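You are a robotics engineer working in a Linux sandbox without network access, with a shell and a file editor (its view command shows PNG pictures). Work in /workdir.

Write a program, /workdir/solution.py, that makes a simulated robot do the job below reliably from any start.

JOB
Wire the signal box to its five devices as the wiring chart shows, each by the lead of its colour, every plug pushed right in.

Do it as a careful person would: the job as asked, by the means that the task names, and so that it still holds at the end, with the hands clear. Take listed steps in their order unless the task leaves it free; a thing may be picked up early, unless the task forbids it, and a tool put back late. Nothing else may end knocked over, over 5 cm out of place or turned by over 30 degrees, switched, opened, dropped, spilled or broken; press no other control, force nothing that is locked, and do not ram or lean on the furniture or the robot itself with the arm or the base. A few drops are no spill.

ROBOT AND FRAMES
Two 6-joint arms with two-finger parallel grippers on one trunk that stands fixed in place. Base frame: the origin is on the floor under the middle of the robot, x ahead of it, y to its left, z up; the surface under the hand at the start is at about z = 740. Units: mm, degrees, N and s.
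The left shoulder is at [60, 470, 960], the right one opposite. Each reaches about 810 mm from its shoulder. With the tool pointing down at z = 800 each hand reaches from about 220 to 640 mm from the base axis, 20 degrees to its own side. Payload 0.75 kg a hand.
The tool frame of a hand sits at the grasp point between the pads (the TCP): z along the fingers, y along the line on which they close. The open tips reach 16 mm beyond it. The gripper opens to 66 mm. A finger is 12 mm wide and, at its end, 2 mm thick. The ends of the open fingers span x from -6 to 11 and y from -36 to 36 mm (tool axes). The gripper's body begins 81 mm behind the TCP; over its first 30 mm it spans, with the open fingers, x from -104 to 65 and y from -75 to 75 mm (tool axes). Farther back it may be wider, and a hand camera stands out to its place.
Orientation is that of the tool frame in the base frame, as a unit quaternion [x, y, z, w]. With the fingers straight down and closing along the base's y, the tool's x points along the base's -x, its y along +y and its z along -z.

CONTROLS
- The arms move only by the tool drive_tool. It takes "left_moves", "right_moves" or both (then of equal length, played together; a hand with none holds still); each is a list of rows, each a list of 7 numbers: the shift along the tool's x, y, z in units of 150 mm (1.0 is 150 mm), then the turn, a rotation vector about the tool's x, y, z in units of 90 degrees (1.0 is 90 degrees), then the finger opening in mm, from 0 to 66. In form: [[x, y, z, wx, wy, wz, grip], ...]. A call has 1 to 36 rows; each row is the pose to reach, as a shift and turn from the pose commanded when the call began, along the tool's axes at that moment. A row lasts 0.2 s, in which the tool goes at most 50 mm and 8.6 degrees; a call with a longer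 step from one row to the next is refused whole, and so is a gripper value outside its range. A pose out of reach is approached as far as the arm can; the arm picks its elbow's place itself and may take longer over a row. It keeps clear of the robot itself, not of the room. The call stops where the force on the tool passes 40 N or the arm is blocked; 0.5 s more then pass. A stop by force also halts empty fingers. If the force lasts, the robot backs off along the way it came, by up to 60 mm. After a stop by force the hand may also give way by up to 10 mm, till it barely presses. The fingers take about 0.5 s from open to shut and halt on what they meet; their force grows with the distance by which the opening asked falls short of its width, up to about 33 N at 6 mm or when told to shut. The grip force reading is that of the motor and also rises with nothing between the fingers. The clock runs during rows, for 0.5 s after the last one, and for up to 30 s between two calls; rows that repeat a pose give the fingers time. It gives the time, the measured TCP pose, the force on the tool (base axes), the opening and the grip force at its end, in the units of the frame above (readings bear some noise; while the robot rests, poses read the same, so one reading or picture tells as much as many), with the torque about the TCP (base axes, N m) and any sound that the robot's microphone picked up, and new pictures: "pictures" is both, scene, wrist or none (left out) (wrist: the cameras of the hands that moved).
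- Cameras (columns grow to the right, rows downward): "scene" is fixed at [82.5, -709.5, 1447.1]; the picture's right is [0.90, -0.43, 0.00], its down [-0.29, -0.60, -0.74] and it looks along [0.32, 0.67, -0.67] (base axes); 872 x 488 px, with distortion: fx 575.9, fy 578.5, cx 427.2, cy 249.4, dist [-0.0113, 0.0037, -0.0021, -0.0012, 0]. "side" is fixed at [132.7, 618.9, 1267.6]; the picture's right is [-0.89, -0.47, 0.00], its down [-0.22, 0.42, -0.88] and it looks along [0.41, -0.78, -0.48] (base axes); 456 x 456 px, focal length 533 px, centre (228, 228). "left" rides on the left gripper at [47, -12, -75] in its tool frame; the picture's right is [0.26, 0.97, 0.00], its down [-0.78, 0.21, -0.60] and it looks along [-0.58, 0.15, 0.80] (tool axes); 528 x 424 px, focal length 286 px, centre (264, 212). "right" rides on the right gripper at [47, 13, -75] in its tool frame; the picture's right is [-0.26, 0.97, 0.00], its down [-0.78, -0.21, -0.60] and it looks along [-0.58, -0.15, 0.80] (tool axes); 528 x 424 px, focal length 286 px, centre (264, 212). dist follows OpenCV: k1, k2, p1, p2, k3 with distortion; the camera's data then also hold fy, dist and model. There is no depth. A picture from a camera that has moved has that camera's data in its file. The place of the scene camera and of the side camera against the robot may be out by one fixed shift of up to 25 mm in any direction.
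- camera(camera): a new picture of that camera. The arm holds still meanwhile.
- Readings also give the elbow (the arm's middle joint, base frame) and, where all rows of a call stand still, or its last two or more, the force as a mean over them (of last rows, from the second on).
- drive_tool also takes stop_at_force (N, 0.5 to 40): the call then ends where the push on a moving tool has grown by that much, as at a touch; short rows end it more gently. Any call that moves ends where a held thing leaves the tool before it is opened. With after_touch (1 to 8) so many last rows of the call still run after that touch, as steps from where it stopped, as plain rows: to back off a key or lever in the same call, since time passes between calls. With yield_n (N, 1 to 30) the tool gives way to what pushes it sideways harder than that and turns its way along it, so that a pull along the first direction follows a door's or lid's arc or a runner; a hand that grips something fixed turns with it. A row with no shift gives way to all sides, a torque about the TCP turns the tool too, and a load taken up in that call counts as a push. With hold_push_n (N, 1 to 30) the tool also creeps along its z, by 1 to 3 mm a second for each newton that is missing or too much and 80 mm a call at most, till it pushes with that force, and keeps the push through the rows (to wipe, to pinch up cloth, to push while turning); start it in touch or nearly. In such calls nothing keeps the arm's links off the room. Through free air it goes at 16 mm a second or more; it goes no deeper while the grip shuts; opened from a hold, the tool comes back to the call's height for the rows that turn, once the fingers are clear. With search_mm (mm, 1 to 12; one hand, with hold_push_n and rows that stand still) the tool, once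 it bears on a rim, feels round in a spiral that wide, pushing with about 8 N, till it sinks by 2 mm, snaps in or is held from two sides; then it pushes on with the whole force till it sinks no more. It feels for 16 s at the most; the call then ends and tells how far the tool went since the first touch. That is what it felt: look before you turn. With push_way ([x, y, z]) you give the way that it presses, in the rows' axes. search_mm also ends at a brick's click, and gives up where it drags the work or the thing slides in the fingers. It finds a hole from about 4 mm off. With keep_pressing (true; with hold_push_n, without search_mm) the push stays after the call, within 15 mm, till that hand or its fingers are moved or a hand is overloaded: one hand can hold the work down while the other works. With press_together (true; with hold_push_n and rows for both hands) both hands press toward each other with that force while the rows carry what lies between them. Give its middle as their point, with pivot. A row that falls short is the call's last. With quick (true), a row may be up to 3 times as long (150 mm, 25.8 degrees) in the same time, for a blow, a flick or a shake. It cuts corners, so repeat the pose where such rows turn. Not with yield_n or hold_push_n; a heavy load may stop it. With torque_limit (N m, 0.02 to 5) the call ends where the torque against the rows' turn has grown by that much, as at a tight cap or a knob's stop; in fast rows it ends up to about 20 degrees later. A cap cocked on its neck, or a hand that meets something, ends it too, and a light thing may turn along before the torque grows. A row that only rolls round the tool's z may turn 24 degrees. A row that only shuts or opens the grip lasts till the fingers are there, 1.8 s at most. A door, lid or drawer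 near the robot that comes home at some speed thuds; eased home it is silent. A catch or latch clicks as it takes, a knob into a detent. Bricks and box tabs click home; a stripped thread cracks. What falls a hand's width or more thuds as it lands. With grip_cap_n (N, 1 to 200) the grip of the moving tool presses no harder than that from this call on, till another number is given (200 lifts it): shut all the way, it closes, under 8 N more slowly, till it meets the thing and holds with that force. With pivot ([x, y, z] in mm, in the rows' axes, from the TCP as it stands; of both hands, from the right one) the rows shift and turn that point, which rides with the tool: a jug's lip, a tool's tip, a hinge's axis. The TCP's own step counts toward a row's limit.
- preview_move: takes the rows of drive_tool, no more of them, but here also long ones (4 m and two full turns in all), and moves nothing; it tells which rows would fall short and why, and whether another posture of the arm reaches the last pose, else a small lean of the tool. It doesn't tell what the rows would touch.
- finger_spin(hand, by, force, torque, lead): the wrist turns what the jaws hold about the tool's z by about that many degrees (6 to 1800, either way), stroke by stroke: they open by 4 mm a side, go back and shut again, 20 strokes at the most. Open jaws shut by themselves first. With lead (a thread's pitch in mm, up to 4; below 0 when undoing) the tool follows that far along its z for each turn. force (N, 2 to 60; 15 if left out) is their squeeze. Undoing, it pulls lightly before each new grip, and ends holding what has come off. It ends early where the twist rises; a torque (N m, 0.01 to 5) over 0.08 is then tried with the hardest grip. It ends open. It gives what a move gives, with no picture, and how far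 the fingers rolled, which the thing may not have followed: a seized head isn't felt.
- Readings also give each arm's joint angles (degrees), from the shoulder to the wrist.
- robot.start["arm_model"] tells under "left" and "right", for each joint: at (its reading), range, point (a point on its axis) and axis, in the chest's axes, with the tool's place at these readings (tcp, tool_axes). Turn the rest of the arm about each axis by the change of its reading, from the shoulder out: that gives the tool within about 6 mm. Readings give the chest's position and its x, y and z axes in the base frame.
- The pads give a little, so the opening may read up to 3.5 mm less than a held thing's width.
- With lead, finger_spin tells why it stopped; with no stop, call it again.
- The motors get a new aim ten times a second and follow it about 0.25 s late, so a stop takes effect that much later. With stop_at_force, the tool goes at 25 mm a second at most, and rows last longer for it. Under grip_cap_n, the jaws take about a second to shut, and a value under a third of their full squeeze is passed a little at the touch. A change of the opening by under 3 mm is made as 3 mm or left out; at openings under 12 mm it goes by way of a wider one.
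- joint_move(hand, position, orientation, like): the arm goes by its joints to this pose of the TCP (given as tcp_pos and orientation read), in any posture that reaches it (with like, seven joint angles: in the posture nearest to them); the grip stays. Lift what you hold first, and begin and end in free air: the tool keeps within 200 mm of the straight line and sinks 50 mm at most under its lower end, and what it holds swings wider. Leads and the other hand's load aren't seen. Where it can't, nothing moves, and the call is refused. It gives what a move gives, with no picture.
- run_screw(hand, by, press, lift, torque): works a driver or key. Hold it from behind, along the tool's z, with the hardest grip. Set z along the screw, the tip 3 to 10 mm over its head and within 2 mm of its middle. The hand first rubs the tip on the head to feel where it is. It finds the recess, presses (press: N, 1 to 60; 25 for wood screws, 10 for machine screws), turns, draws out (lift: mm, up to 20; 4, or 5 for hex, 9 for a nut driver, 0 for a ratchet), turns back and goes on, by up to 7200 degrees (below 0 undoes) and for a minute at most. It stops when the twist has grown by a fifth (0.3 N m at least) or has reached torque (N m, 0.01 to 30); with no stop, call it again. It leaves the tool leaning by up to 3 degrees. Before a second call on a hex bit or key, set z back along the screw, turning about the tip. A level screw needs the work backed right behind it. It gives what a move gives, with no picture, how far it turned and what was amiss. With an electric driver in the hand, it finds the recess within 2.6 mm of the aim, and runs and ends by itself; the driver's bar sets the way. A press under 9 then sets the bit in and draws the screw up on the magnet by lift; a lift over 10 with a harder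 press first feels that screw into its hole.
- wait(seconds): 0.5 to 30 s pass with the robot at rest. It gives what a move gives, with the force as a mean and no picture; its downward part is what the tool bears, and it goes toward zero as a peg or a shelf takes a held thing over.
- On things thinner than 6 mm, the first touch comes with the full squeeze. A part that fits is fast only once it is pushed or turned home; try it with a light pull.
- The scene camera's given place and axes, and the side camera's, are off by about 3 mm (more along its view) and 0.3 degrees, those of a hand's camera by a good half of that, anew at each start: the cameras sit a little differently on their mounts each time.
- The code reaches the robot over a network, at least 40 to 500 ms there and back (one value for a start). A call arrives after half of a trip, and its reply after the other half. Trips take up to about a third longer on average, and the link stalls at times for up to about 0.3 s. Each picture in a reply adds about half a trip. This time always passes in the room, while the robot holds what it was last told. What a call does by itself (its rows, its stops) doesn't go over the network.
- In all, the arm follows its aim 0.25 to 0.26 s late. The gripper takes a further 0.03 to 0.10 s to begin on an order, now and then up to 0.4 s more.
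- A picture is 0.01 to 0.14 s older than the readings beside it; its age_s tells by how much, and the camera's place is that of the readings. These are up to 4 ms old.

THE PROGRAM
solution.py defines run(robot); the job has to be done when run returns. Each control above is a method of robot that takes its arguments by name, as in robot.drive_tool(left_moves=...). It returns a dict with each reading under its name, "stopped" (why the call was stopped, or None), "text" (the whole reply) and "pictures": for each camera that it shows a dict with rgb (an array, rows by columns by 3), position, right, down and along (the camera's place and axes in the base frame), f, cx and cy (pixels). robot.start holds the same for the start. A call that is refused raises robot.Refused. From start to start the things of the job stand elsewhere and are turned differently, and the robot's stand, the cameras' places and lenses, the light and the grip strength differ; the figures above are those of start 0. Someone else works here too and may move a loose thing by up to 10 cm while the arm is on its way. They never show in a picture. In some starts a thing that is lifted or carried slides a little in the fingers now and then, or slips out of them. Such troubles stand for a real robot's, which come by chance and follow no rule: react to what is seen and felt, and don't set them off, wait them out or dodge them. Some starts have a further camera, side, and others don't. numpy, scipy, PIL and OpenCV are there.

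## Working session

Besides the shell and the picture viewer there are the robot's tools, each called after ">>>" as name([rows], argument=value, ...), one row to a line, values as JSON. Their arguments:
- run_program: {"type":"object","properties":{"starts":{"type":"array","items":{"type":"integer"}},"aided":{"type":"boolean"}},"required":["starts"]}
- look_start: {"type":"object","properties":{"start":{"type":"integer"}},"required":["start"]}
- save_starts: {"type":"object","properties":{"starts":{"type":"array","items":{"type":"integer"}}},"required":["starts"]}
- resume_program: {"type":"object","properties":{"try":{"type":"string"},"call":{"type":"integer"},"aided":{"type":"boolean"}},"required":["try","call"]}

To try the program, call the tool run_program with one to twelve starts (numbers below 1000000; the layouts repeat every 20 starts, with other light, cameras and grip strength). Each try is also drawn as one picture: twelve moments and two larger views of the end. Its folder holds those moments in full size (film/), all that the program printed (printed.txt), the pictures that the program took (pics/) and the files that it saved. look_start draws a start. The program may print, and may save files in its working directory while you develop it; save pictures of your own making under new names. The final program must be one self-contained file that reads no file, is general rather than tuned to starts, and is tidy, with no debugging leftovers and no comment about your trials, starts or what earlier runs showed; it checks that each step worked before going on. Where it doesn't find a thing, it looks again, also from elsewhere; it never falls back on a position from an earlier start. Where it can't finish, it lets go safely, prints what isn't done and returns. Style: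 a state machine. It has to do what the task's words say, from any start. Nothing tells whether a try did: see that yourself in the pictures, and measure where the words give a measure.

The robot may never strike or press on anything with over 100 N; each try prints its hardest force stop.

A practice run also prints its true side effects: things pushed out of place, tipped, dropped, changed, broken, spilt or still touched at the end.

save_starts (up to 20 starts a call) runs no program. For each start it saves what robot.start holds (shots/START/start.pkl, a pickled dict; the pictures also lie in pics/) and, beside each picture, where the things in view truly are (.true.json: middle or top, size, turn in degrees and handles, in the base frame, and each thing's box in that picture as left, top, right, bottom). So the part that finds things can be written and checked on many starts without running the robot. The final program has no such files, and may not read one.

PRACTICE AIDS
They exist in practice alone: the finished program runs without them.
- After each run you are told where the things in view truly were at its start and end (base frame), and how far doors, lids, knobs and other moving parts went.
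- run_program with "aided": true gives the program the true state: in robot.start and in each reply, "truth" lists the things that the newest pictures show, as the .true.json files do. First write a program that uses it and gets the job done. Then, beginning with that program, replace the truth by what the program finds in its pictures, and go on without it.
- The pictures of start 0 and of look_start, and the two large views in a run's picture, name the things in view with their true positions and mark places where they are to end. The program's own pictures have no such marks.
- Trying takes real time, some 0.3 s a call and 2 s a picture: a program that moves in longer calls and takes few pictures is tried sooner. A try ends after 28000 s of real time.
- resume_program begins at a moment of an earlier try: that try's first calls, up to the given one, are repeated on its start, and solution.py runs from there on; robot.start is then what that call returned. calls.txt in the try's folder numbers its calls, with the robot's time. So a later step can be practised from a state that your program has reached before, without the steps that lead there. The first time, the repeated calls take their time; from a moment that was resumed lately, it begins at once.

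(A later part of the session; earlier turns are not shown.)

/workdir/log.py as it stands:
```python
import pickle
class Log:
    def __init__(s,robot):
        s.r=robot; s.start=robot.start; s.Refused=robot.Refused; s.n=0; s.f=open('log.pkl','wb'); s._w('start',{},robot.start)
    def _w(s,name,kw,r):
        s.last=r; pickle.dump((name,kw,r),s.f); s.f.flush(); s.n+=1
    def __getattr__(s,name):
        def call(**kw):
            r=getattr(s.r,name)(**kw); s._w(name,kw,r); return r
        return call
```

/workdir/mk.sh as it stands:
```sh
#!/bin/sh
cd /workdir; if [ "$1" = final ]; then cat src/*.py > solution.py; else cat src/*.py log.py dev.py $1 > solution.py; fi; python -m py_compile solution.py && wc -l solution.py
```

View /workdir/v/z.png

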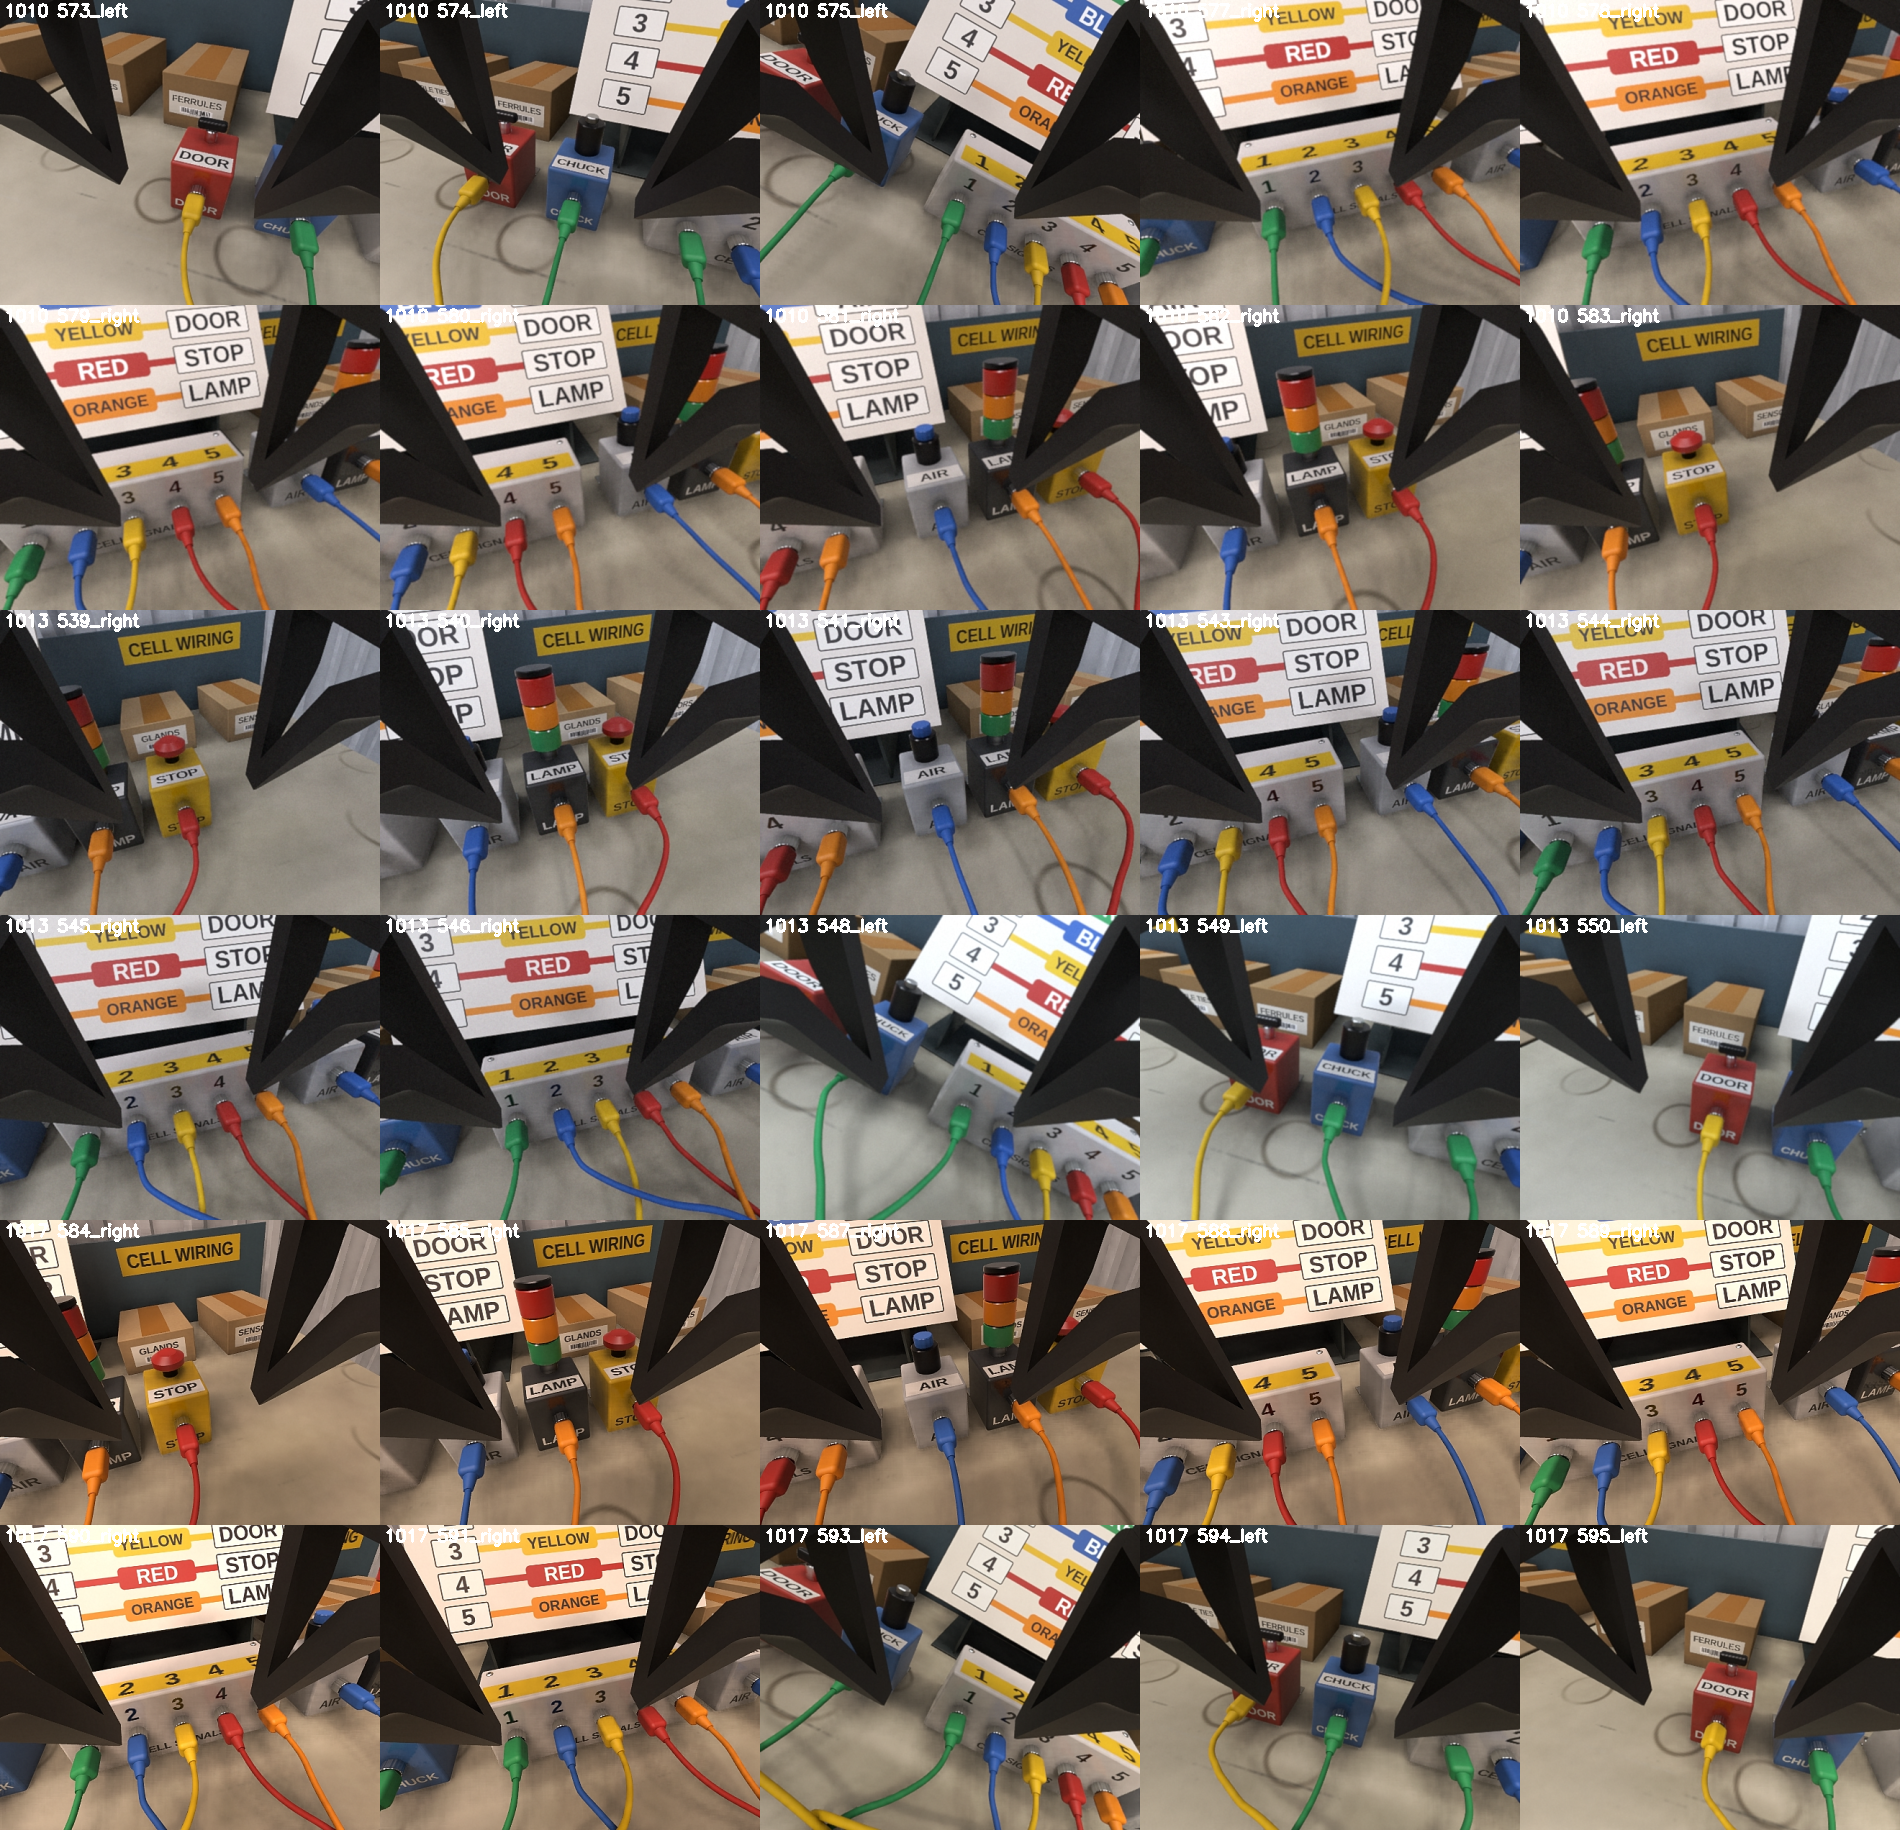

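>>> run_program(starts=[1020,1021,1022,1023,1024,1025,1026,1027,1028,1029])

```text
start 1020: the program ran to its end; ended at 845 s after 587 calls; force stops 0; side effects: none; picture: runs/030_start1020/film.png
truly, at the start (base frame, mm): green lead middle [378.0, 210.0, 743.0]; green plug middle [511.0, 233.0, 748.0], turned -94.0 degrees; green plug middle [506.0, 168.0, 748.0], turned -94.0 degrees; yellow lead middle [345.0, 32.0, 743.0]; yellow plug middle [479.0, 43.0, 748.0], turned -100.0 degrees; yellow plug middle [468.0, -22.0, 748.0], turned -100.0 degrees; blue lead middle [311.0, -230.0, 746.0]; blue plug middle [444.0, -255.0, 748.0], turned -113.0 degrees; blue plug middle [416.0, -314.0, 748.0], turned -113.0 degrees; orange lead middle [316.0, -207.0, 744.0]; orange plug middle [421.0, -122.0, 748.0], turned -65.0 degrees; orange plug middle [449.0, -186.0, 748.0], turned -64.0 degrees; red lead middle [367.0, -372.0, 743.0]; red plug middle [500.0, -392.0, 748.0], turned -113.0 degrees; red plug middle [475.0, -453.0, 748.0], turned -113.0 degrees; wiring chart middle [764.0, -114.0, 908.0], turned -93.0 degrees
truly, at the end (base frame, mm): green lead middle [406.0, 10.0, 762.0]; green plug middle [533.0, 60.0, 782.0], turned -89.0 degrees; green plug middle [533.0, -40.0, 782.0], turned -91.0 degrees; yellow lead middle [425.0, 15.0, 761.0]; yellow plug middle [533.0, 150.0, 782.0], turned -89.0 degrees; yellow plug middle [534.0, -120.0, 782.0], turned -90.0 degrees; blue lead middle [414.0, -186.0, 762.0]; blue plug middle [533.0, -80.0, 782.0], turned -88.0 degrees; blue plug middle [533.0, -290.0, 782.0], turned -90.0 degrees; orange lead middle [410.0, -279.0, 759.0]; orange plug middle [533.0, -200.0, 782.0], turned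 -90.0 degrees; orange plug middle [533.0, -365.0, 782.0], turned -90.0 degrees; red lead middle [425.0, -300.0, 767.0]; red plug middle [533.0, -160.0, 782.0], turned -90.0 degrees; red plug middle [533.0, -440.0, 782.0], turned -90.0 degrees

start 1021: the program ran to its end; ended at 822 s after 488 calls; force stops 0; side effects: none; picture: runs/030_start1021/film.png
truly, at the start (base frame, mm): green lead middle [291.0, 161.0, 743.0]; green plug middle [425.0, 168.0, 748.0], turned -101.0 degrees; green plug middle [412.0, 103.0, 748.0], turned -101.0 degrees; yellow lead middle [343.0, 80.0, 743.0]; yellow plug middle [481.0, 72.0, 748.0], turned -115.0 degrees; yellow plug middle [453.0, 13.0, 748.0], turned -115.0 degrees; blue lead middle [354.0, -278.0, 743.0]; blue plug middle [487.0, -263.0, 748.0], turned -97.0 degrees; blue plug middle [479.0, -328.0, 748.0], turned -97.0 degrees; orange lead middle [335.0, -155.0, 743.0]; orange plug middle [433.0, -63.0, 748.0], turned -61.0 degrees; orange plug middle [465.0, -121.0, 748.0], turned -61.0 degrees; red lead middle [322.0, -398.0, 743.0]; red plug middle [454.0, -371.0, 748.0], turned -93.0 degrees; red plug middle [451.0, -437.0, 748.0], turned -93.0 degrees; wiring chart middle [747.0, -142.0, 908.0], turned -93.0 degrees
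truly, at the end (base frame, mm): green lead middle [406.0, 8.0, 763.0]; green plug middle [533.0, 60.0, 783.0], turned -90.0 degrees; green plug middle [533.0, -41.0, 782.0], turned -88.0 degrees; yellow lead middle [425.0, 9.0, 761.0]; yellow plug middle [533.0, 150.0, 782.0], turned -89.0 degrees; yellow plug middle [533.0, -120.0, 782.0], turned -91.0 degrees; blue lead middle [422.0, -210.0, 764.0]; blue plug middle [533.0, -81.0, 782.0], turned -88.0 degrees; blue plug middle [533.0, -290.0, 782.0], turned -90.0 degrees; orange lead middle [415.0, -258.0, 766.0]; orange plug middle [533.0, -200.0, 782.0], turned -90.0 degrees; orange plug middle [533.0, -365.0, 782.0], turned -90.0 degrees; red lead middle [431.0, -281.0, 767.0]; red plug middle [533.0, -160.0, 782.0], turned -90.0 degrees; red plug middle [533.0, -440.0, 782.0], turned -91.0 degrees

start 1022: the program ran to its end; ended at 819 s after 435 calls; force stops 0; side effects: none; picture: runs/030_start1022/film.png
truly, at the start (base frame, mm): green lead middle [290.0, 190.0, 743.0]; green plug middle [422.0, 167.0, 748.0], turned -114.0 degrees; green plug middle [396.0, 107.0, 748.0], turned -114.0 degrees; yellow lead middle [351.0, 26.0, 743.0]; yellow plug middle [476.0, 75.0, 748.0], turned -83.0 degrees; yellow plug middle [484.0, 9.0, 748.0], turned -83.0 degrees; blue lead middle [360.0, -271.0, 744.0]; blue plug middle [490.0, -245.0, 748.0], turned -93.0 degrees; blue plug middle [491.0, -302.0, 748.0], turned -90.0 degrees; orange lead middle [352.0, -210.0, 744.0]; orange plug middle [462.0, -132.0, 748.0], turned -68.0 degrees; orange plug middle [484.0, -192.0, 748.0], turned -69.0 degrees; red lead middle [370.0, -457.0, 743.0]; red plug middle [498.0, -417.0,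 748.0], turned -87.0 degrees; red plug middle [502.0, -483.0, 748.0], turned -87.0 degrees; wiring chart middle [762.0, -119.0, 908.0], turned -92.0 degrees
truly, at the end (base frame, mm): green lead middle [405.0, 10.0, 762.0]; green plug middle [533.0, 60.0, 782.0], turned -89.0 degrees; green plug middle [533.0, -40.0, 782.0], turned -91.0 degrees; yellow lead middle [425.0, 15.0, 760.0]; yellow plug middle [533.0, 150.0, 782.0], turned -90.0 degrees; yellow plug middle [533.0, -120.0, 782.0], turned -90.0 degrees; blue lead middle [414.0, -185.0, 761.0]; blue plug middle [533.0, -80.0, 782.0], turned -90.0 degrees; blue plug middle [533.0, -290.0, 782.0], turned -90.0 degrees; orange lead middle [412.0, -299.0, 760.0]; orange plug middle [533.0, -200.0, 782.0], turned -90.0 degrees; orange plug middle [533.0, -365.0, 782.0], turned -91.0 degrees; red lead middle [427.0, -297.0, 763.0]; red plug middle [533.0, -160.0, 782.0], turned -90.0 degrees; red plug middle [533.0, -440.0, 782.0], turned -90.0 degrees

start 1023: the program ran to its end; ended at 912 s after 544 calls; force stops 0; side effects: none; picture: runs/030_start1023/film.png
truly, at the start (base frame, mm): green lead middle [364.0, 185.0, 743.0]; green plug middle [488.0, 236.0, 748.0], turned -82.0 degrees; green plug middle [498.0, 171.0, 748.0], turned -82.0 degrees; yellow lead middle [324.0, 50.0, 743.0]; yellow plug middle [456.0, 79.0, 748.0], turned -92.0 degrees; yellow plug middle [454.0, 13.0, 748.0], turned -92.0 degrees; blue lead middle [380.0, -265.0, 744.0]; blue plug middle [498.0, -239.0, 748.0], turned -101.0 degrees; blue plug middle [521.0, -303.0, 748.0], turned -96.0 degrees; orange lead middle [327.0, -197.0, 743.0]; orange plug middle [433.0, -113.0, 748.0],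 turned -64.0 degrees; orange plug middle [457.0, -170.0, 748.0], turned -67.0 degrees; red lead middle [353.0, -456.0, 743.0]; red plug middle [481.0, -415.0, 748.0], turned -87.0 degrees; red plug middle [485.0, -481.0, 748.0], turned -87.0 degrees
truly, at the end (base frame, mm): green lead middle [406.0, 5.0, 763.0]; green plug middle [533.0, 60.0, 782.0], turned -90.0 degrees; green plug middle [533.0, -39.0, 782.0], turned -91.0 degrees; yellow lead middle [434.0, 15.0, 769.0]; yellow plug middle [533.0, 150.0, 782.0], turned -90.0 degrees; yellow plug middle [534.0, -120.0, 782.0], turned -90.0 degrees; blue lead middle [417.0, -192.0, 757.0]; blue plug middle [533.0, -80.0, 782.0], turned -91.0 degrees; blue plug middle [534.0, -290.0, 782.0], turned -91.0 degrees; orange lead middle [435.0, -274.0, 769.0]; orange plug middle [533.0, -199.0, 782.0], turned -91.0 degrees; orange plug middle [533.0, -364.0, 782.0], turned -91.0 degrees; red lead middle [428.0, -303.0, 762.0]; red plug middle [533.0, -160.0, 782.0], turned -91.0 degrees; red plug middle [533.0, -439.0, 781.0], turned -91.0 degrees

start 1024: the program ran to its end; ended at 731 s after 490 calls; force stops 0; side effects: none; picture: runs/030_start1024/film.png
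truly, at the start (base frame, mm): green lead middle [332.0, 94.0, 743.0]; green plug middle [430.0, 192.0, 748.0], turned -58.0 degrees; green plug middle [457.0, 131.0, 748.0], turned -58.0 degrees; yellow lead middle [290.0, -20.0, 743.0]; yellow plug middle [421.0, 18.0, 748.0], turned -83.0 degrees; yellow plug middle [417.0, -24.0, 748.0], turned -82.0 degrees; blue lead middle [284.0, -265.0, 743.0]; blue plug middle [393.0, -186.0, 748.0], turned -68.0 degrees; blue plug middle [418.0, -247.0, 748.0], turned -68.0 degrees; orange lead middle [332.0, -133.0, 743.0]; orange plug middle [455.0, -113.0, 748.0], turned -83.0 degrees; orange plug middle [462.0, -178.0, 748.0], turned -84.0 degrees; red lead middle [359.0, -400.0, 743.0]; red plug middle [483.0, -349.0, 748.0], turned -82.0 degrees; red plug middle [492.0, -414.0, 748.0], turned -82.0 degrees
truly, at the end (base frame, mm): green lead middle [406.0, 11.0, 761.0]; green plug middle [533.0, 60.0, 782.0], turned -90.0 degrees; green plug middle [533.0, -40.0, 782.0], turned -90.0 degrees; yellow lead middle [424.0, 14.0, 763.0]; yellow plug middle [533.0, 150.0, 781.0], turned -90.0 degrees; yellow plug middle [533.0, -120.0, 782.0], turned -89.0 degrees; blue lead middle [414.0, -189.0, 761.0]; blue plug middle [533.0, -80.0, 782.0], turned -89.0 degrees; blue plug middle [533.0, -290.0, 782.0], turned -90.0 degrees; orange lead middle [433.0, -287.0, 774.0]; orange plug middle [533.0, -200.0, 782.0], turned -90.0 degrees; orange plug middle [533.0, -365.0, 782.0], turned -90.0 degrees; red lead middle [426.0, -300.0, 762.0]; red plug middle [533.0, -160.0, 782.0], turned -89.0 degrees; red plug middle [533.0, -440.0, 782.0], turned -90.0 degrees

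start 1025: the program ran to its end; ended at 823 s after 513 calls; force stops 0; side effects: none; picture: runs/030_start1025/film.png
truly, at the start (base frame, mm): green lead middle [277.0, 116.0, 743.0]; green plug middle [410.0, 143.0, 748.0], turned -94.0 degrees; green plug middle [404.0, 77.0, 748.0], turned -95.0 degrees; yellow lead middle [360.0, 77.0, 744.0]; yellow plug middle [490.0, 45.0, 748.0], turned -119.0 degrees; yellow plug middle [459.0, -13.0, 748.0], turned -119.0 degrees; blue lead middle [269.0, -227.0, 743.0]; blue plug middle [395.0, -180.0, 748.0], turned -85.0 degrees; blue plug middle [403.0, -245.0, 748.0], turned -83.0 degrees; orange lead middle [369.0, -161.0, 743.0]; orange plug middle [461.0, -143.0, 748.0], turned -55.0 degrees; orange plug middle [499.0, -197.0, 748.0], turned -56.0 degrees; red lead middle [316.0, -391.0, 743.0]; red plug middle [431.0, -320.0, 748.0], turned -73.0 degrees; red plug middle [451.0, -383.0, 748.0], turned -73.0 degrees; wiring chart middle [752.0, -105.0, 908.0], turned -86.0 degrees
truly, at the end (base frame, mm): green lead middle [406.0, 6.0, 759.0]; green plug middle [533.0, 60.0, 782.0], turned -90.0 degrees; green plug middle [533.0, -39.0, 782.0], turned -92.0 degrees; yellow lead middle [425.0, 15.0, 762.0]; yellow plug middle [533.0, 150.0, 782.0], turned -89.0 degrees; yellow plug middle [533.0, -120.0, 782.0], turned -90.0 degrees; blue lead middle [416.0, -194.0, 761.0]; blue plug middle [533.0, -80.0, 782.0], turned -90.0 degrees; blue plug middle [534.0, -290.0, 782.0], turned -90.0 degrees; orange lead middle [438.0, -228.0, 768.0]; orange plug middle [533.0, -200.0, 782.0], turned -90.0 degrees; orange plug middle [533.0, -365.0, 782.0], turned -90.0 degrees; red lead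 middle [426.0, -299.0, 765.0]; red plug middle [533.0, -160.0, 782.0], turned -89.0 degrees; red plug middle [533.0, -440.0, 782.0], turned -92.0 degrees

start 1026: the program ran to its end; ended at 1036 s after 569 calls; force stops 2, the hardest at 40 N; side effects: none; picture: runs/030_start1026/film.png
truly, at the start (base frame, mm): green lead middle [345.0, 233.0, 743.0]; green plug middle [476.0, 202.0, 748.0], turned -117.0 degrees; green plug middle [446.0, 144.0, 748.0], turned -117.0 degrees; yellow lead middle [356.0, 77.0, 743.0]; yellow plug middle [490.0, 67.0, 748.0], turned -109.0 degrees; yellow plug middle [469.0, 4.0, 748.0], turned -109.0 degrees; blue lead middle [305.0, -237.0, 743.0]; blue plug middle [438.0, -221.0, 748.0], turned -97.0 degrees; blue plug middle [430.0, -286.0, 748.0], turned -97.0 degrees; orange lead middle [331.0, -24.0, 743.0]; orange plug middle [463.0, -47.0, 748.0], turned -114.0 degrees; orange plug middle [436.0, -107.0, 748.0], turned -114.0 degrees; red lead middle [275.0, -402.0, 743.0]; red plug middle [389.0, -331.0, 748.0], turned -72.0 degrees; red plug middle [409.0, -393.0, 748.0], turned -72.0 degrees; wiring chart middle [746.0, -106.0, 908.0], turned -89.0 degrees
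truly, at the end (base frame, mm): green lead middle [405.0, 9.0, 762.0]; green plug middle [533.0, 59.0, 782.0], turned -88.0 degrees; green plug middle [533.0, -40.0, 782.0], turned -91.0 degrees; yellow lead middle [425.0, 13.0, 761.0]; yellow plug middle [533.0, 150.0, 782.0], turned -89.0 degrees; yellow plug middle [533.0, -120.0, 782.0], turned -89.0 degrees; blue lead middle [415.0, -200.0, 765.0]; blue plug middle [533.0, -80.0, 782.0], turned -90.0 degrees; blue plug middle [533.0, -290.0, 782.0], turned -90.0 degrees; orange lead middle [417.0, -255.0, 763.0]; orange plug middle [533.0, -200.0, 782.0], turned -90.0 degrees; orange plug middle [533.0, -365.0, 782.0], turned -91.0 degrees; red lead middle [426.0, -298.0, 766.0]; red plug middle [533.0, -160.0, 782.0], turned -90.0 degrees; red plug middle [533.0, -440.0, 782.0], turned -90.0 degrees

start 1027: the program ran to its end; ended at 741 s after 424 calls; force stops 0; side effects: none; picture: runs/030_start1027/film.png
truly, at the start (base frame, mm): green lead middle [364.0, 86.0, 743.0]; green plug middle [459.0, 184.0, 748.0], turned -58.0 degrees; green plug middle [491.0, 126.0, 748.0], turned -57.0 degrees; yellow lead middle [323.0, -9.0, 743.0]; yellow plug middle [454.0, 21.0, 748.0], turned -88.0 degrees; yellow plug middle [452.0, -28.0, 748.0], turned -88.0 degrees; blue lead middle [338.0, -248.0, 743.0]; blue plug middle [469.0, -231.0, 748.0], turned -98.0 degrees; blue plug middle [466.0, -297.0, 748.0], turned -96.0 degrees; orange lead middle [315.0, -89.0, 743.0]; orange plug middle [448.0, -72.0, 748.0], turned -97.0 degrees; orange plug middle [440.0, -138.0, 748.0], turned -97.0 degrees; red lead middle [304.0, -369.0, 743.0]; red plug middle [438.0, -361.0, 748.0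], turned -102.0 degrees; red plug middle [425.0, -426.0, 748.0], turned -102.0 degrees; stores carton middle [794.0, -437.0, 771.0], turned -89.0 degrees
truly, at the end (base frame, mm): green lead middle [406.0, 12.0, 762.0]; green plug middle [533.0, 60.0, 782.0], turned -90.0 degrees; green plug middle [533.0, -40.0, 782.0], turned -90.0 degrees; yellow lead middle [424.0, 14.0, 766.0]; yellow plug middle [533.0, 150.0, 782.0], turned -90.0 degrees; yellow plug middle [533.0, -120.0, 782.0], turned -90.0 degrees; blue lead middle [414.0, -190.0, 761.0]; blue plug middle [533.0, -80.0, 782.0], turned -89.0 degrees; blue plug middle [533.0, -290.0, 782.0], turned -90.0 degrees; orange lead middle [409.0, -283.0, 762.0]; orange plug middle [533.0, -200.0, 782.0], turned -90.0 degrees; orange plug middle [534.0, -365.0, 782.0], turned -90.0 degrees; red lead middle [427.0, -299.0, 761.0]; red plug middle [533.0, -160.0, 782.0], turned -89.0 degrees; red plug middle [533.0, -440.0, 782.0], turned -91.0 degrees

start 1028: the program ran to its end; ended at 1776 s after 973 calls; force stops 3, the hardest at 40 N; side effects: none; picture: runs/030_start1028/film.png
truly, at the start (base frame, mm): green lead middle [273.0, 16.0, 743.0]; green plug middle [393.0, 76.0, 748.0], turned -78.0 degrees; green plug middle [407.0, 11.0, 748.0], turned -78.0 degrees; yellow lead middle [372.0, -32.0, 744.0]; yellow plug middle [475.0, 50.0, 748.0], turned -64.0 degrees; yellow plug middle [504.0, -9.0, 748.0], turned -64.0 degrees; blue lead middle [350.0, -351.0, 743.0]; blue plug middle [433.0, -245.0, 748.0], turned -55.0 degrees; blue plug middle [473.0, -298.0, 748.0], turned -52.0 degrees; orange lead middle [353.0, -162.0, 743.0]; orange plug middle [451.0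, -70.0, 748.0], turned -61.0 degrees; orange plug middle [483.0, -128.0, 748.0], turned -61.0 degrees; red lead middle [275.0, -386.0, 745.0]; red plug middle [396.0, -327.0, 748.0], turned -75.0 degrees; red plug middle [408.0, -388.0, 748.0], turned -78.0 degrees; wiring chart middle [762.0, -133.0, 908.0], turned -91.0 degrees
truly, at the end (base frame, mm): green lead middle [406.0, 12.0, 761.0]; green plug middle [533.0, 60.0, 782.0], turned -89.0 degrees; green plug middle [533.0, -40.0, 782.0], turned -91.0 degrees; yellow lead middle [424.0, 13.0, 759.0]; yellow plug middle [533.0, 150.0, 782.0], turned -89.0 degrees; yellow plug middle [533.0, -120.0, 782.0], turned -91.0 degrees; blue lead middle [417.0, -190.0, 760.0]; blue plug middle [533.0, -80.0, 782.0], turned -91.0 degrees; blue plug middle [533.0, -290.0, 782.0], turned -90.0 degrees; orange lead middle [424.0, -260.0, 777.0]; orange plug middle [533.0, -200.0, 782.0], turned -91.0 degrees; orange plug middle [533.0, -365.0, 782.0], turned -52.0 degrees; red lead middle [426.0, -296.0, 767.0]; red plug middle [533.0, -160.0, 782.0], turned -90.0 degrees; red plug middle [533.0, -440.0, 782.0], turned -91.0 degrees

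start 1029: the program ran to its end; ended at 915 s after 474 calls; force stops 0; side effects: none; picture: runs/030_start1029/film.png
truly, at the start (base frame, mm): green lead middle [344.0, 171.0, 743.0]; green plug middle [478.0, 177.0, 748.0], turned -102.0 degrees; green plug middle [465.0, 112.0, 748.0], turned -102.0 degrees; yellow lead middle [277.0, 34.0, 743.0]; yellow plug middle [410.0, 15.0, 748.0], turned -112.0 degrees; yellow plug middle [385.0, -46.0, 748.0], turned -112.0 degrees; blue lead middle [319.0, -295.0, 743.0]; blue plug middle [408.0, -195.0, 748.0], turned -56.0 degrees; blue plug middle [445.0, -249.0, 748.0], turned -56.0 degrees; orange lead middle [387.0, -71.0, 743.0]; orange plug middle [509.0, -6.0, 748.0], turned -103.0 degrees; orange plug middle [494.0, -70.0, 748.0], turned -103.0 degrees; red lead middle [364.0, -408.0, 743.0]; red plug middle [473.0, -330.0, 748.0], turned -69.0 degrees; red plug middle [497.0, -392.0, 748.0], turned -69.0 degrees; wiring chart middle [768.0, -139.0, 908.0], turned -83.0 degrees
truly, at the end (base frame, mm): green lead middle [406.0, 9.0, 760.0]; green plug middle [533.0, 60.0, 782.0], turned -90.0 degrees; green plug middle [533.0, -39.0, 782.0], turned -92.0 degrees; yellow lead middle [447.0, 14.0, 771.0]; yellow plug middle [533.0, -120.0, 782.0], turned -90.0 degrees; yellow plug middle [533.0, 150.0, 782.0], turned -89.0 degrees; blue lead middle [414.0, -186.0, 761.0]; blue plug middle [533.0, -80.0, 782.0], turned -90.0 degrees; blue plug middle [533.0, -290.0, 782.0], turned -90.0 degrees; orange lead middle [420.0, -310.0, 762.0]; orange plug middle [533.0, -200.0, 782.0], turned -90.0 degrees; orange plug middle [533.0, -365.0, 782.0], turned -91.0 degrees; red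 lead middle [427.0, -298.0, 762.0]; red plug middle [533.0, -160.0, 782.0], turned -91.0 degrees; red plug middle [533.0, -440.0, 782.0], turned -91.0 degrees
```

```bash
cd /workdir; for d in runs/030_*; do echo "$d: $(cat $d/printed.txt | tr '\n' ' ' | cut -c1-200) $(cmp $d/solution.py solution.py && echo same) $(ls $d/pics/*.png | wc -l)"; done; python - <<'E'
import glob,cv2,numpy as np,os
F=sorted(glob.glob('runs/030_start1028/pics/*.png'),key=lambda f:int(os.path.basename(f).split('_')[0]))
F=[f for f in F if 'left' in f or 'right' in f]
print(len(F))
F=F[10:]
for k in range(2):
    G=F[k*len(F)//2:(k+1)*len(F)//2];T=[]
    for f in G:
        im=cv2.resize(cv2.imread(f),(190,152),interpolation=cv2.INTER_AREA)[::-1,::-1].copy()
        cv2.putText(im,os.path.basename(f)[:-4],(4,14),0,.45,(255,255,255),1);T.append(im)
    while len(T)%10:T.append(0*T[0])
    cv2.imwrite('v/z%d.png'%k,np.vstack([np.hstack(T[i:i+10]) for i in range(0,len(T),10)]))
E
```

```text
runs/030_start1020:  same 86
runs/030_start1021:  same 91
runs/030_start1022:  same 84
runs/030_start1023:  same 100
runs/030_start1024:  same 90
runs/030_start1025:  same 87
runs/030_start1026:  same 95
runs/030_start1027:  same 84
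runs/030_start1028:  same 168
runs/030_start1029:  same 91
166
```

View /workdir/runs/030_start1028/film.png

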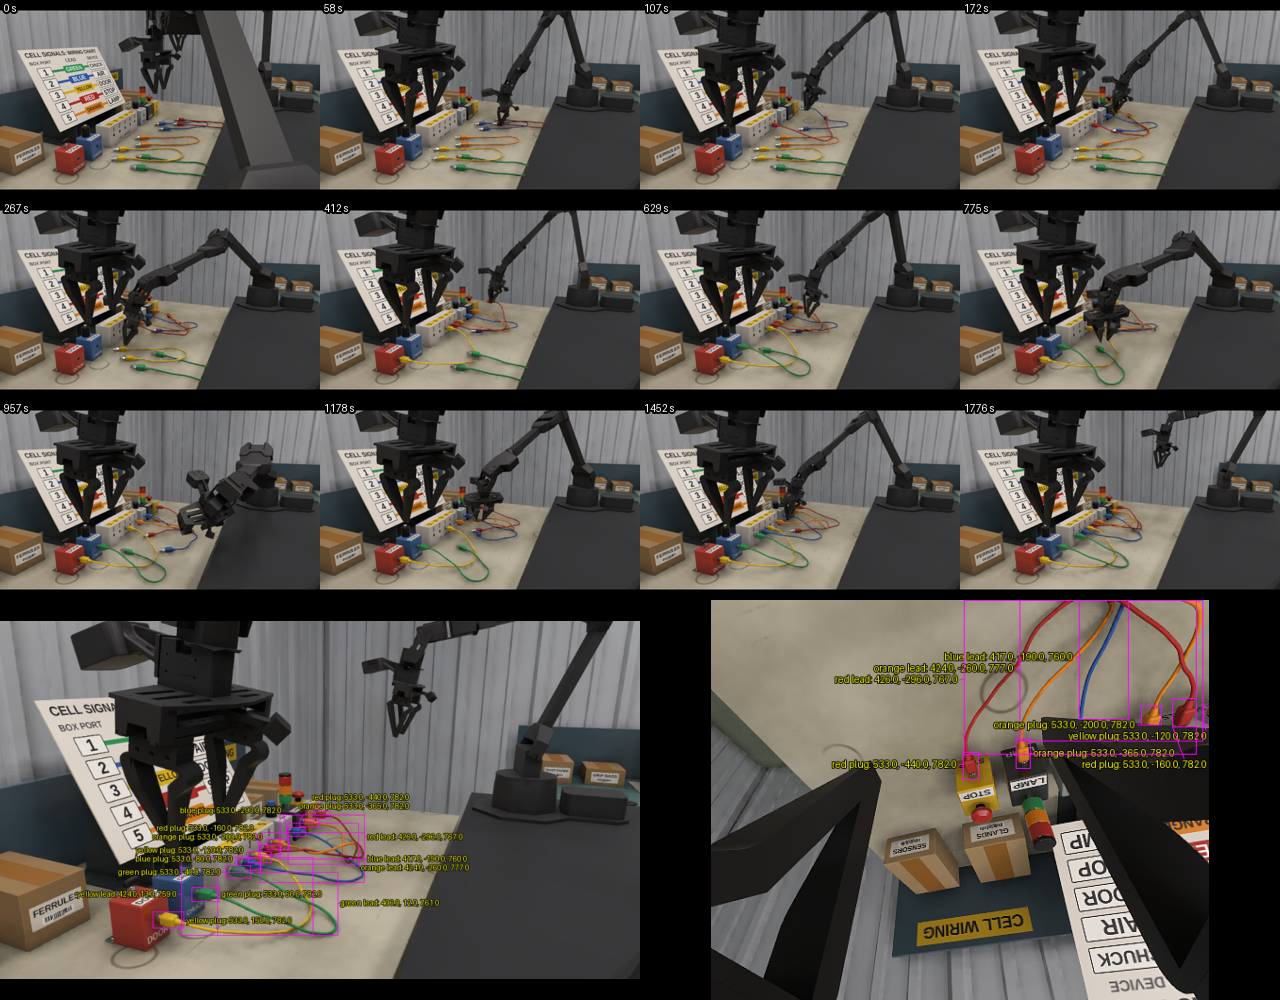

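View /workdir/v/z0.png

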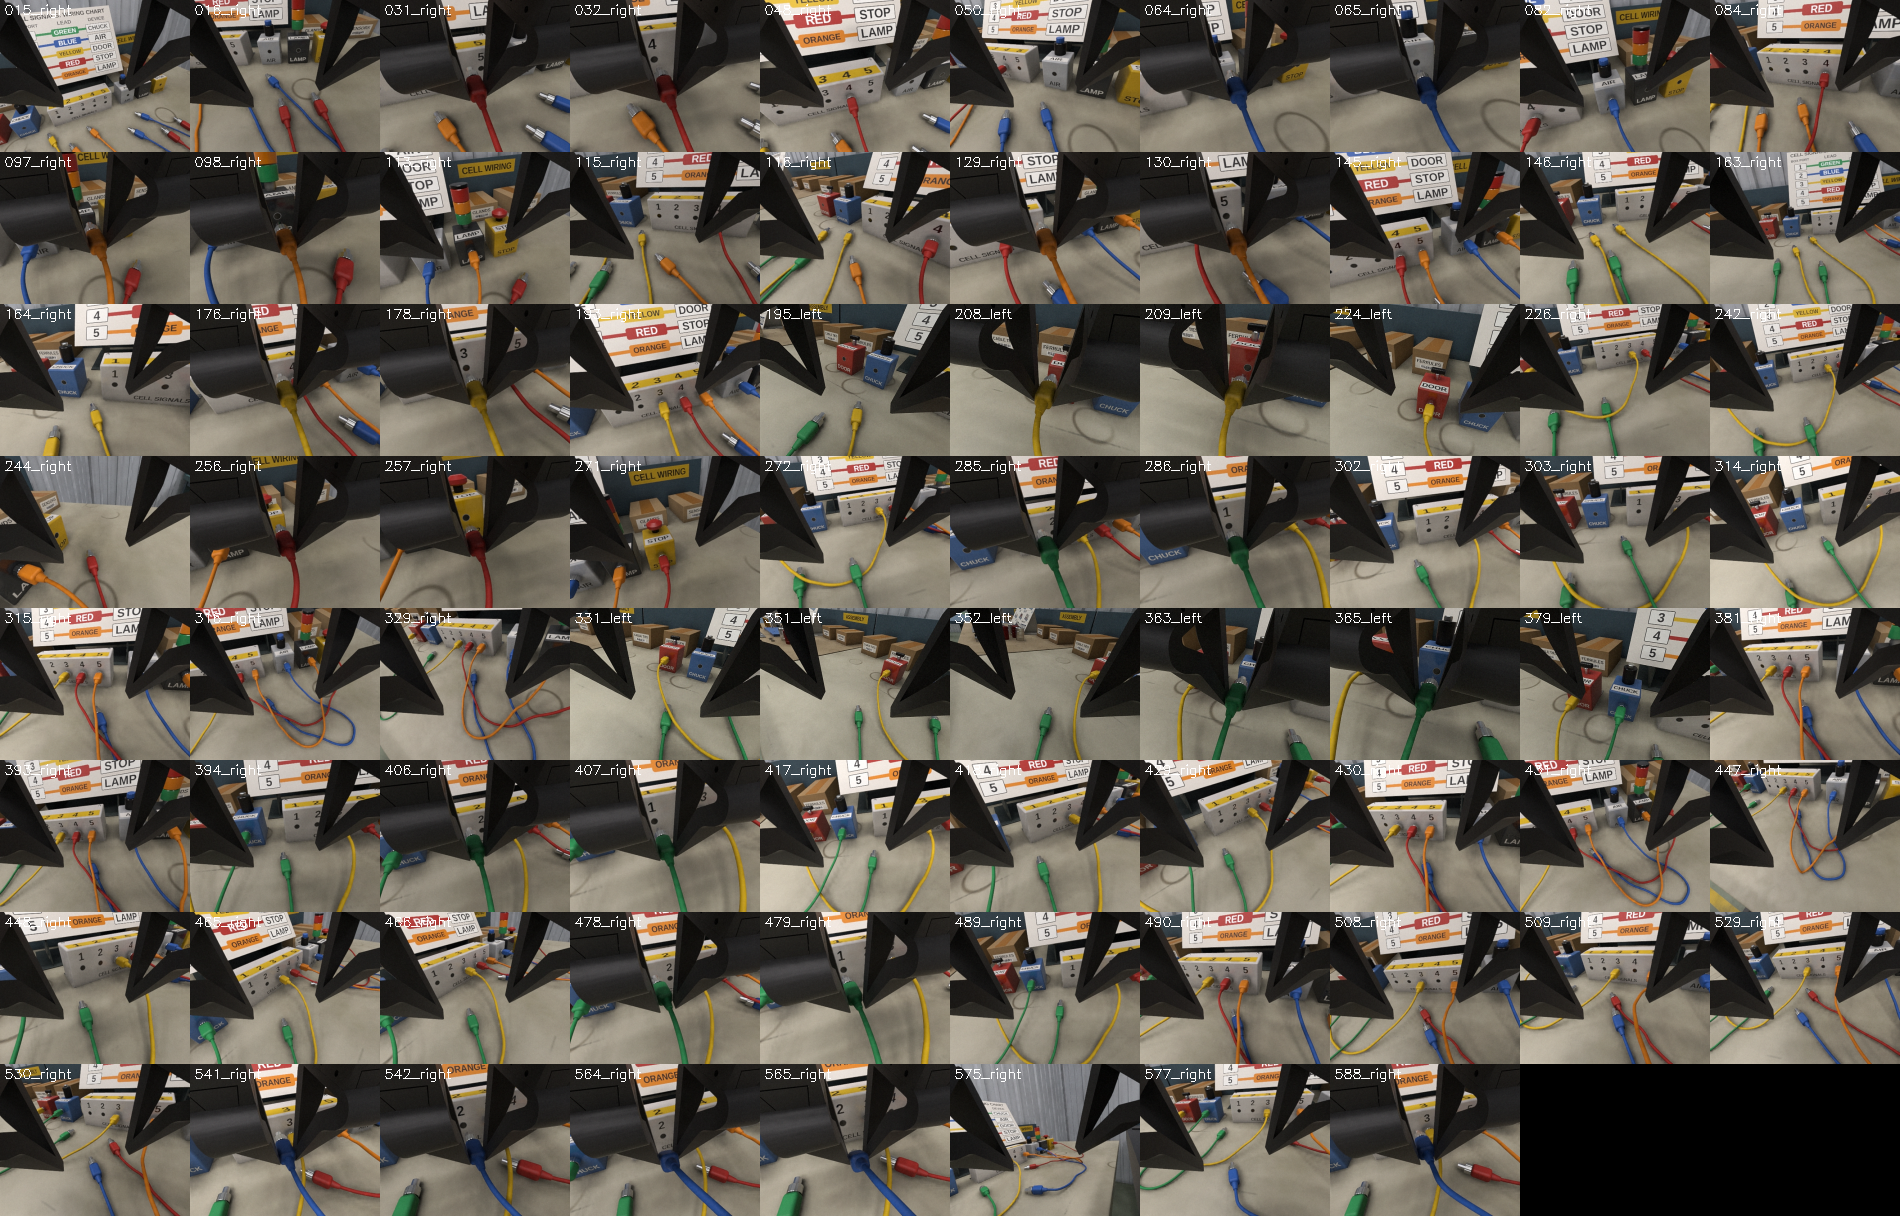

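View /workdir/v/z1.png

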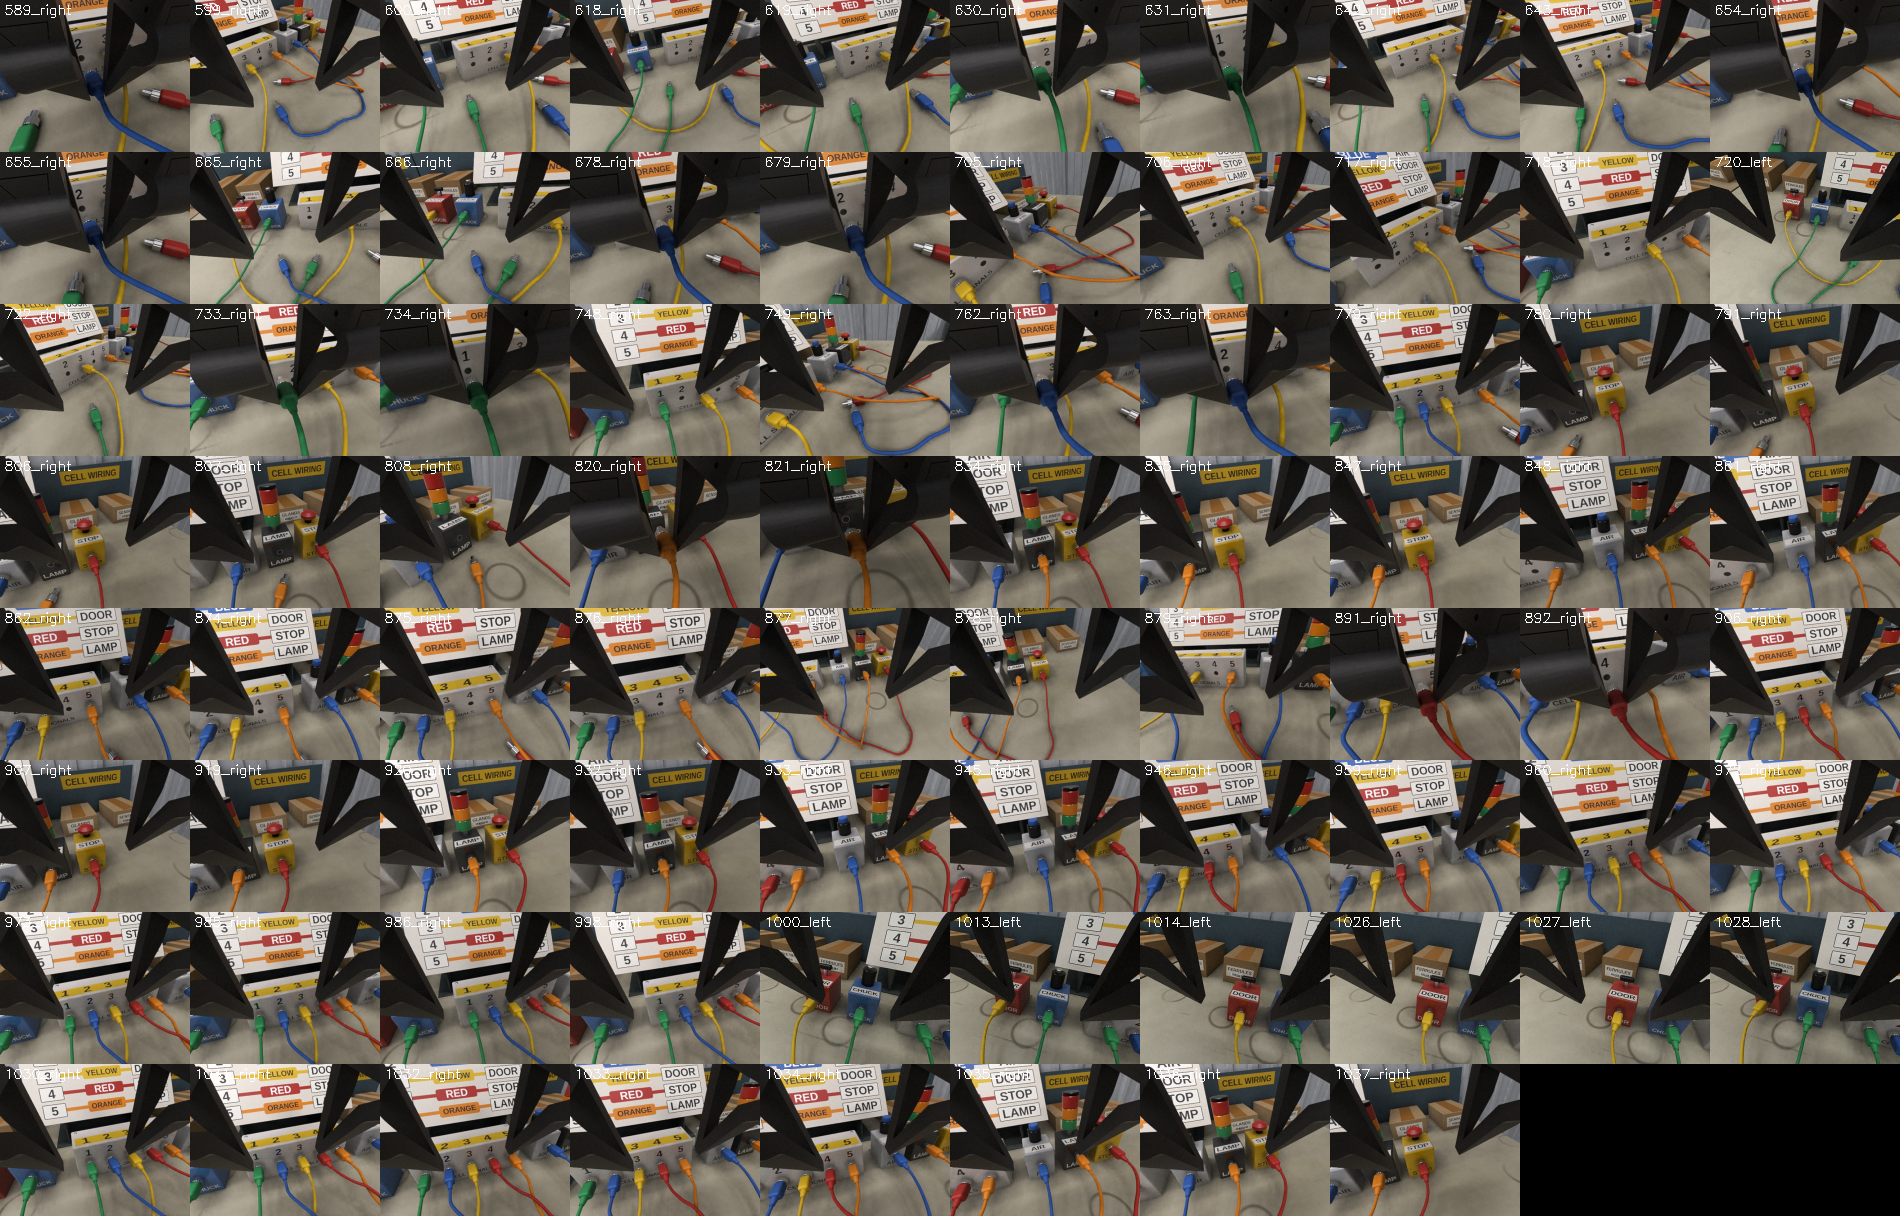

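```bash
cd /workdir; cmp solution.py old/final_ctx9a.py && ./mk.sh
```

```text
1536 solution.py
```

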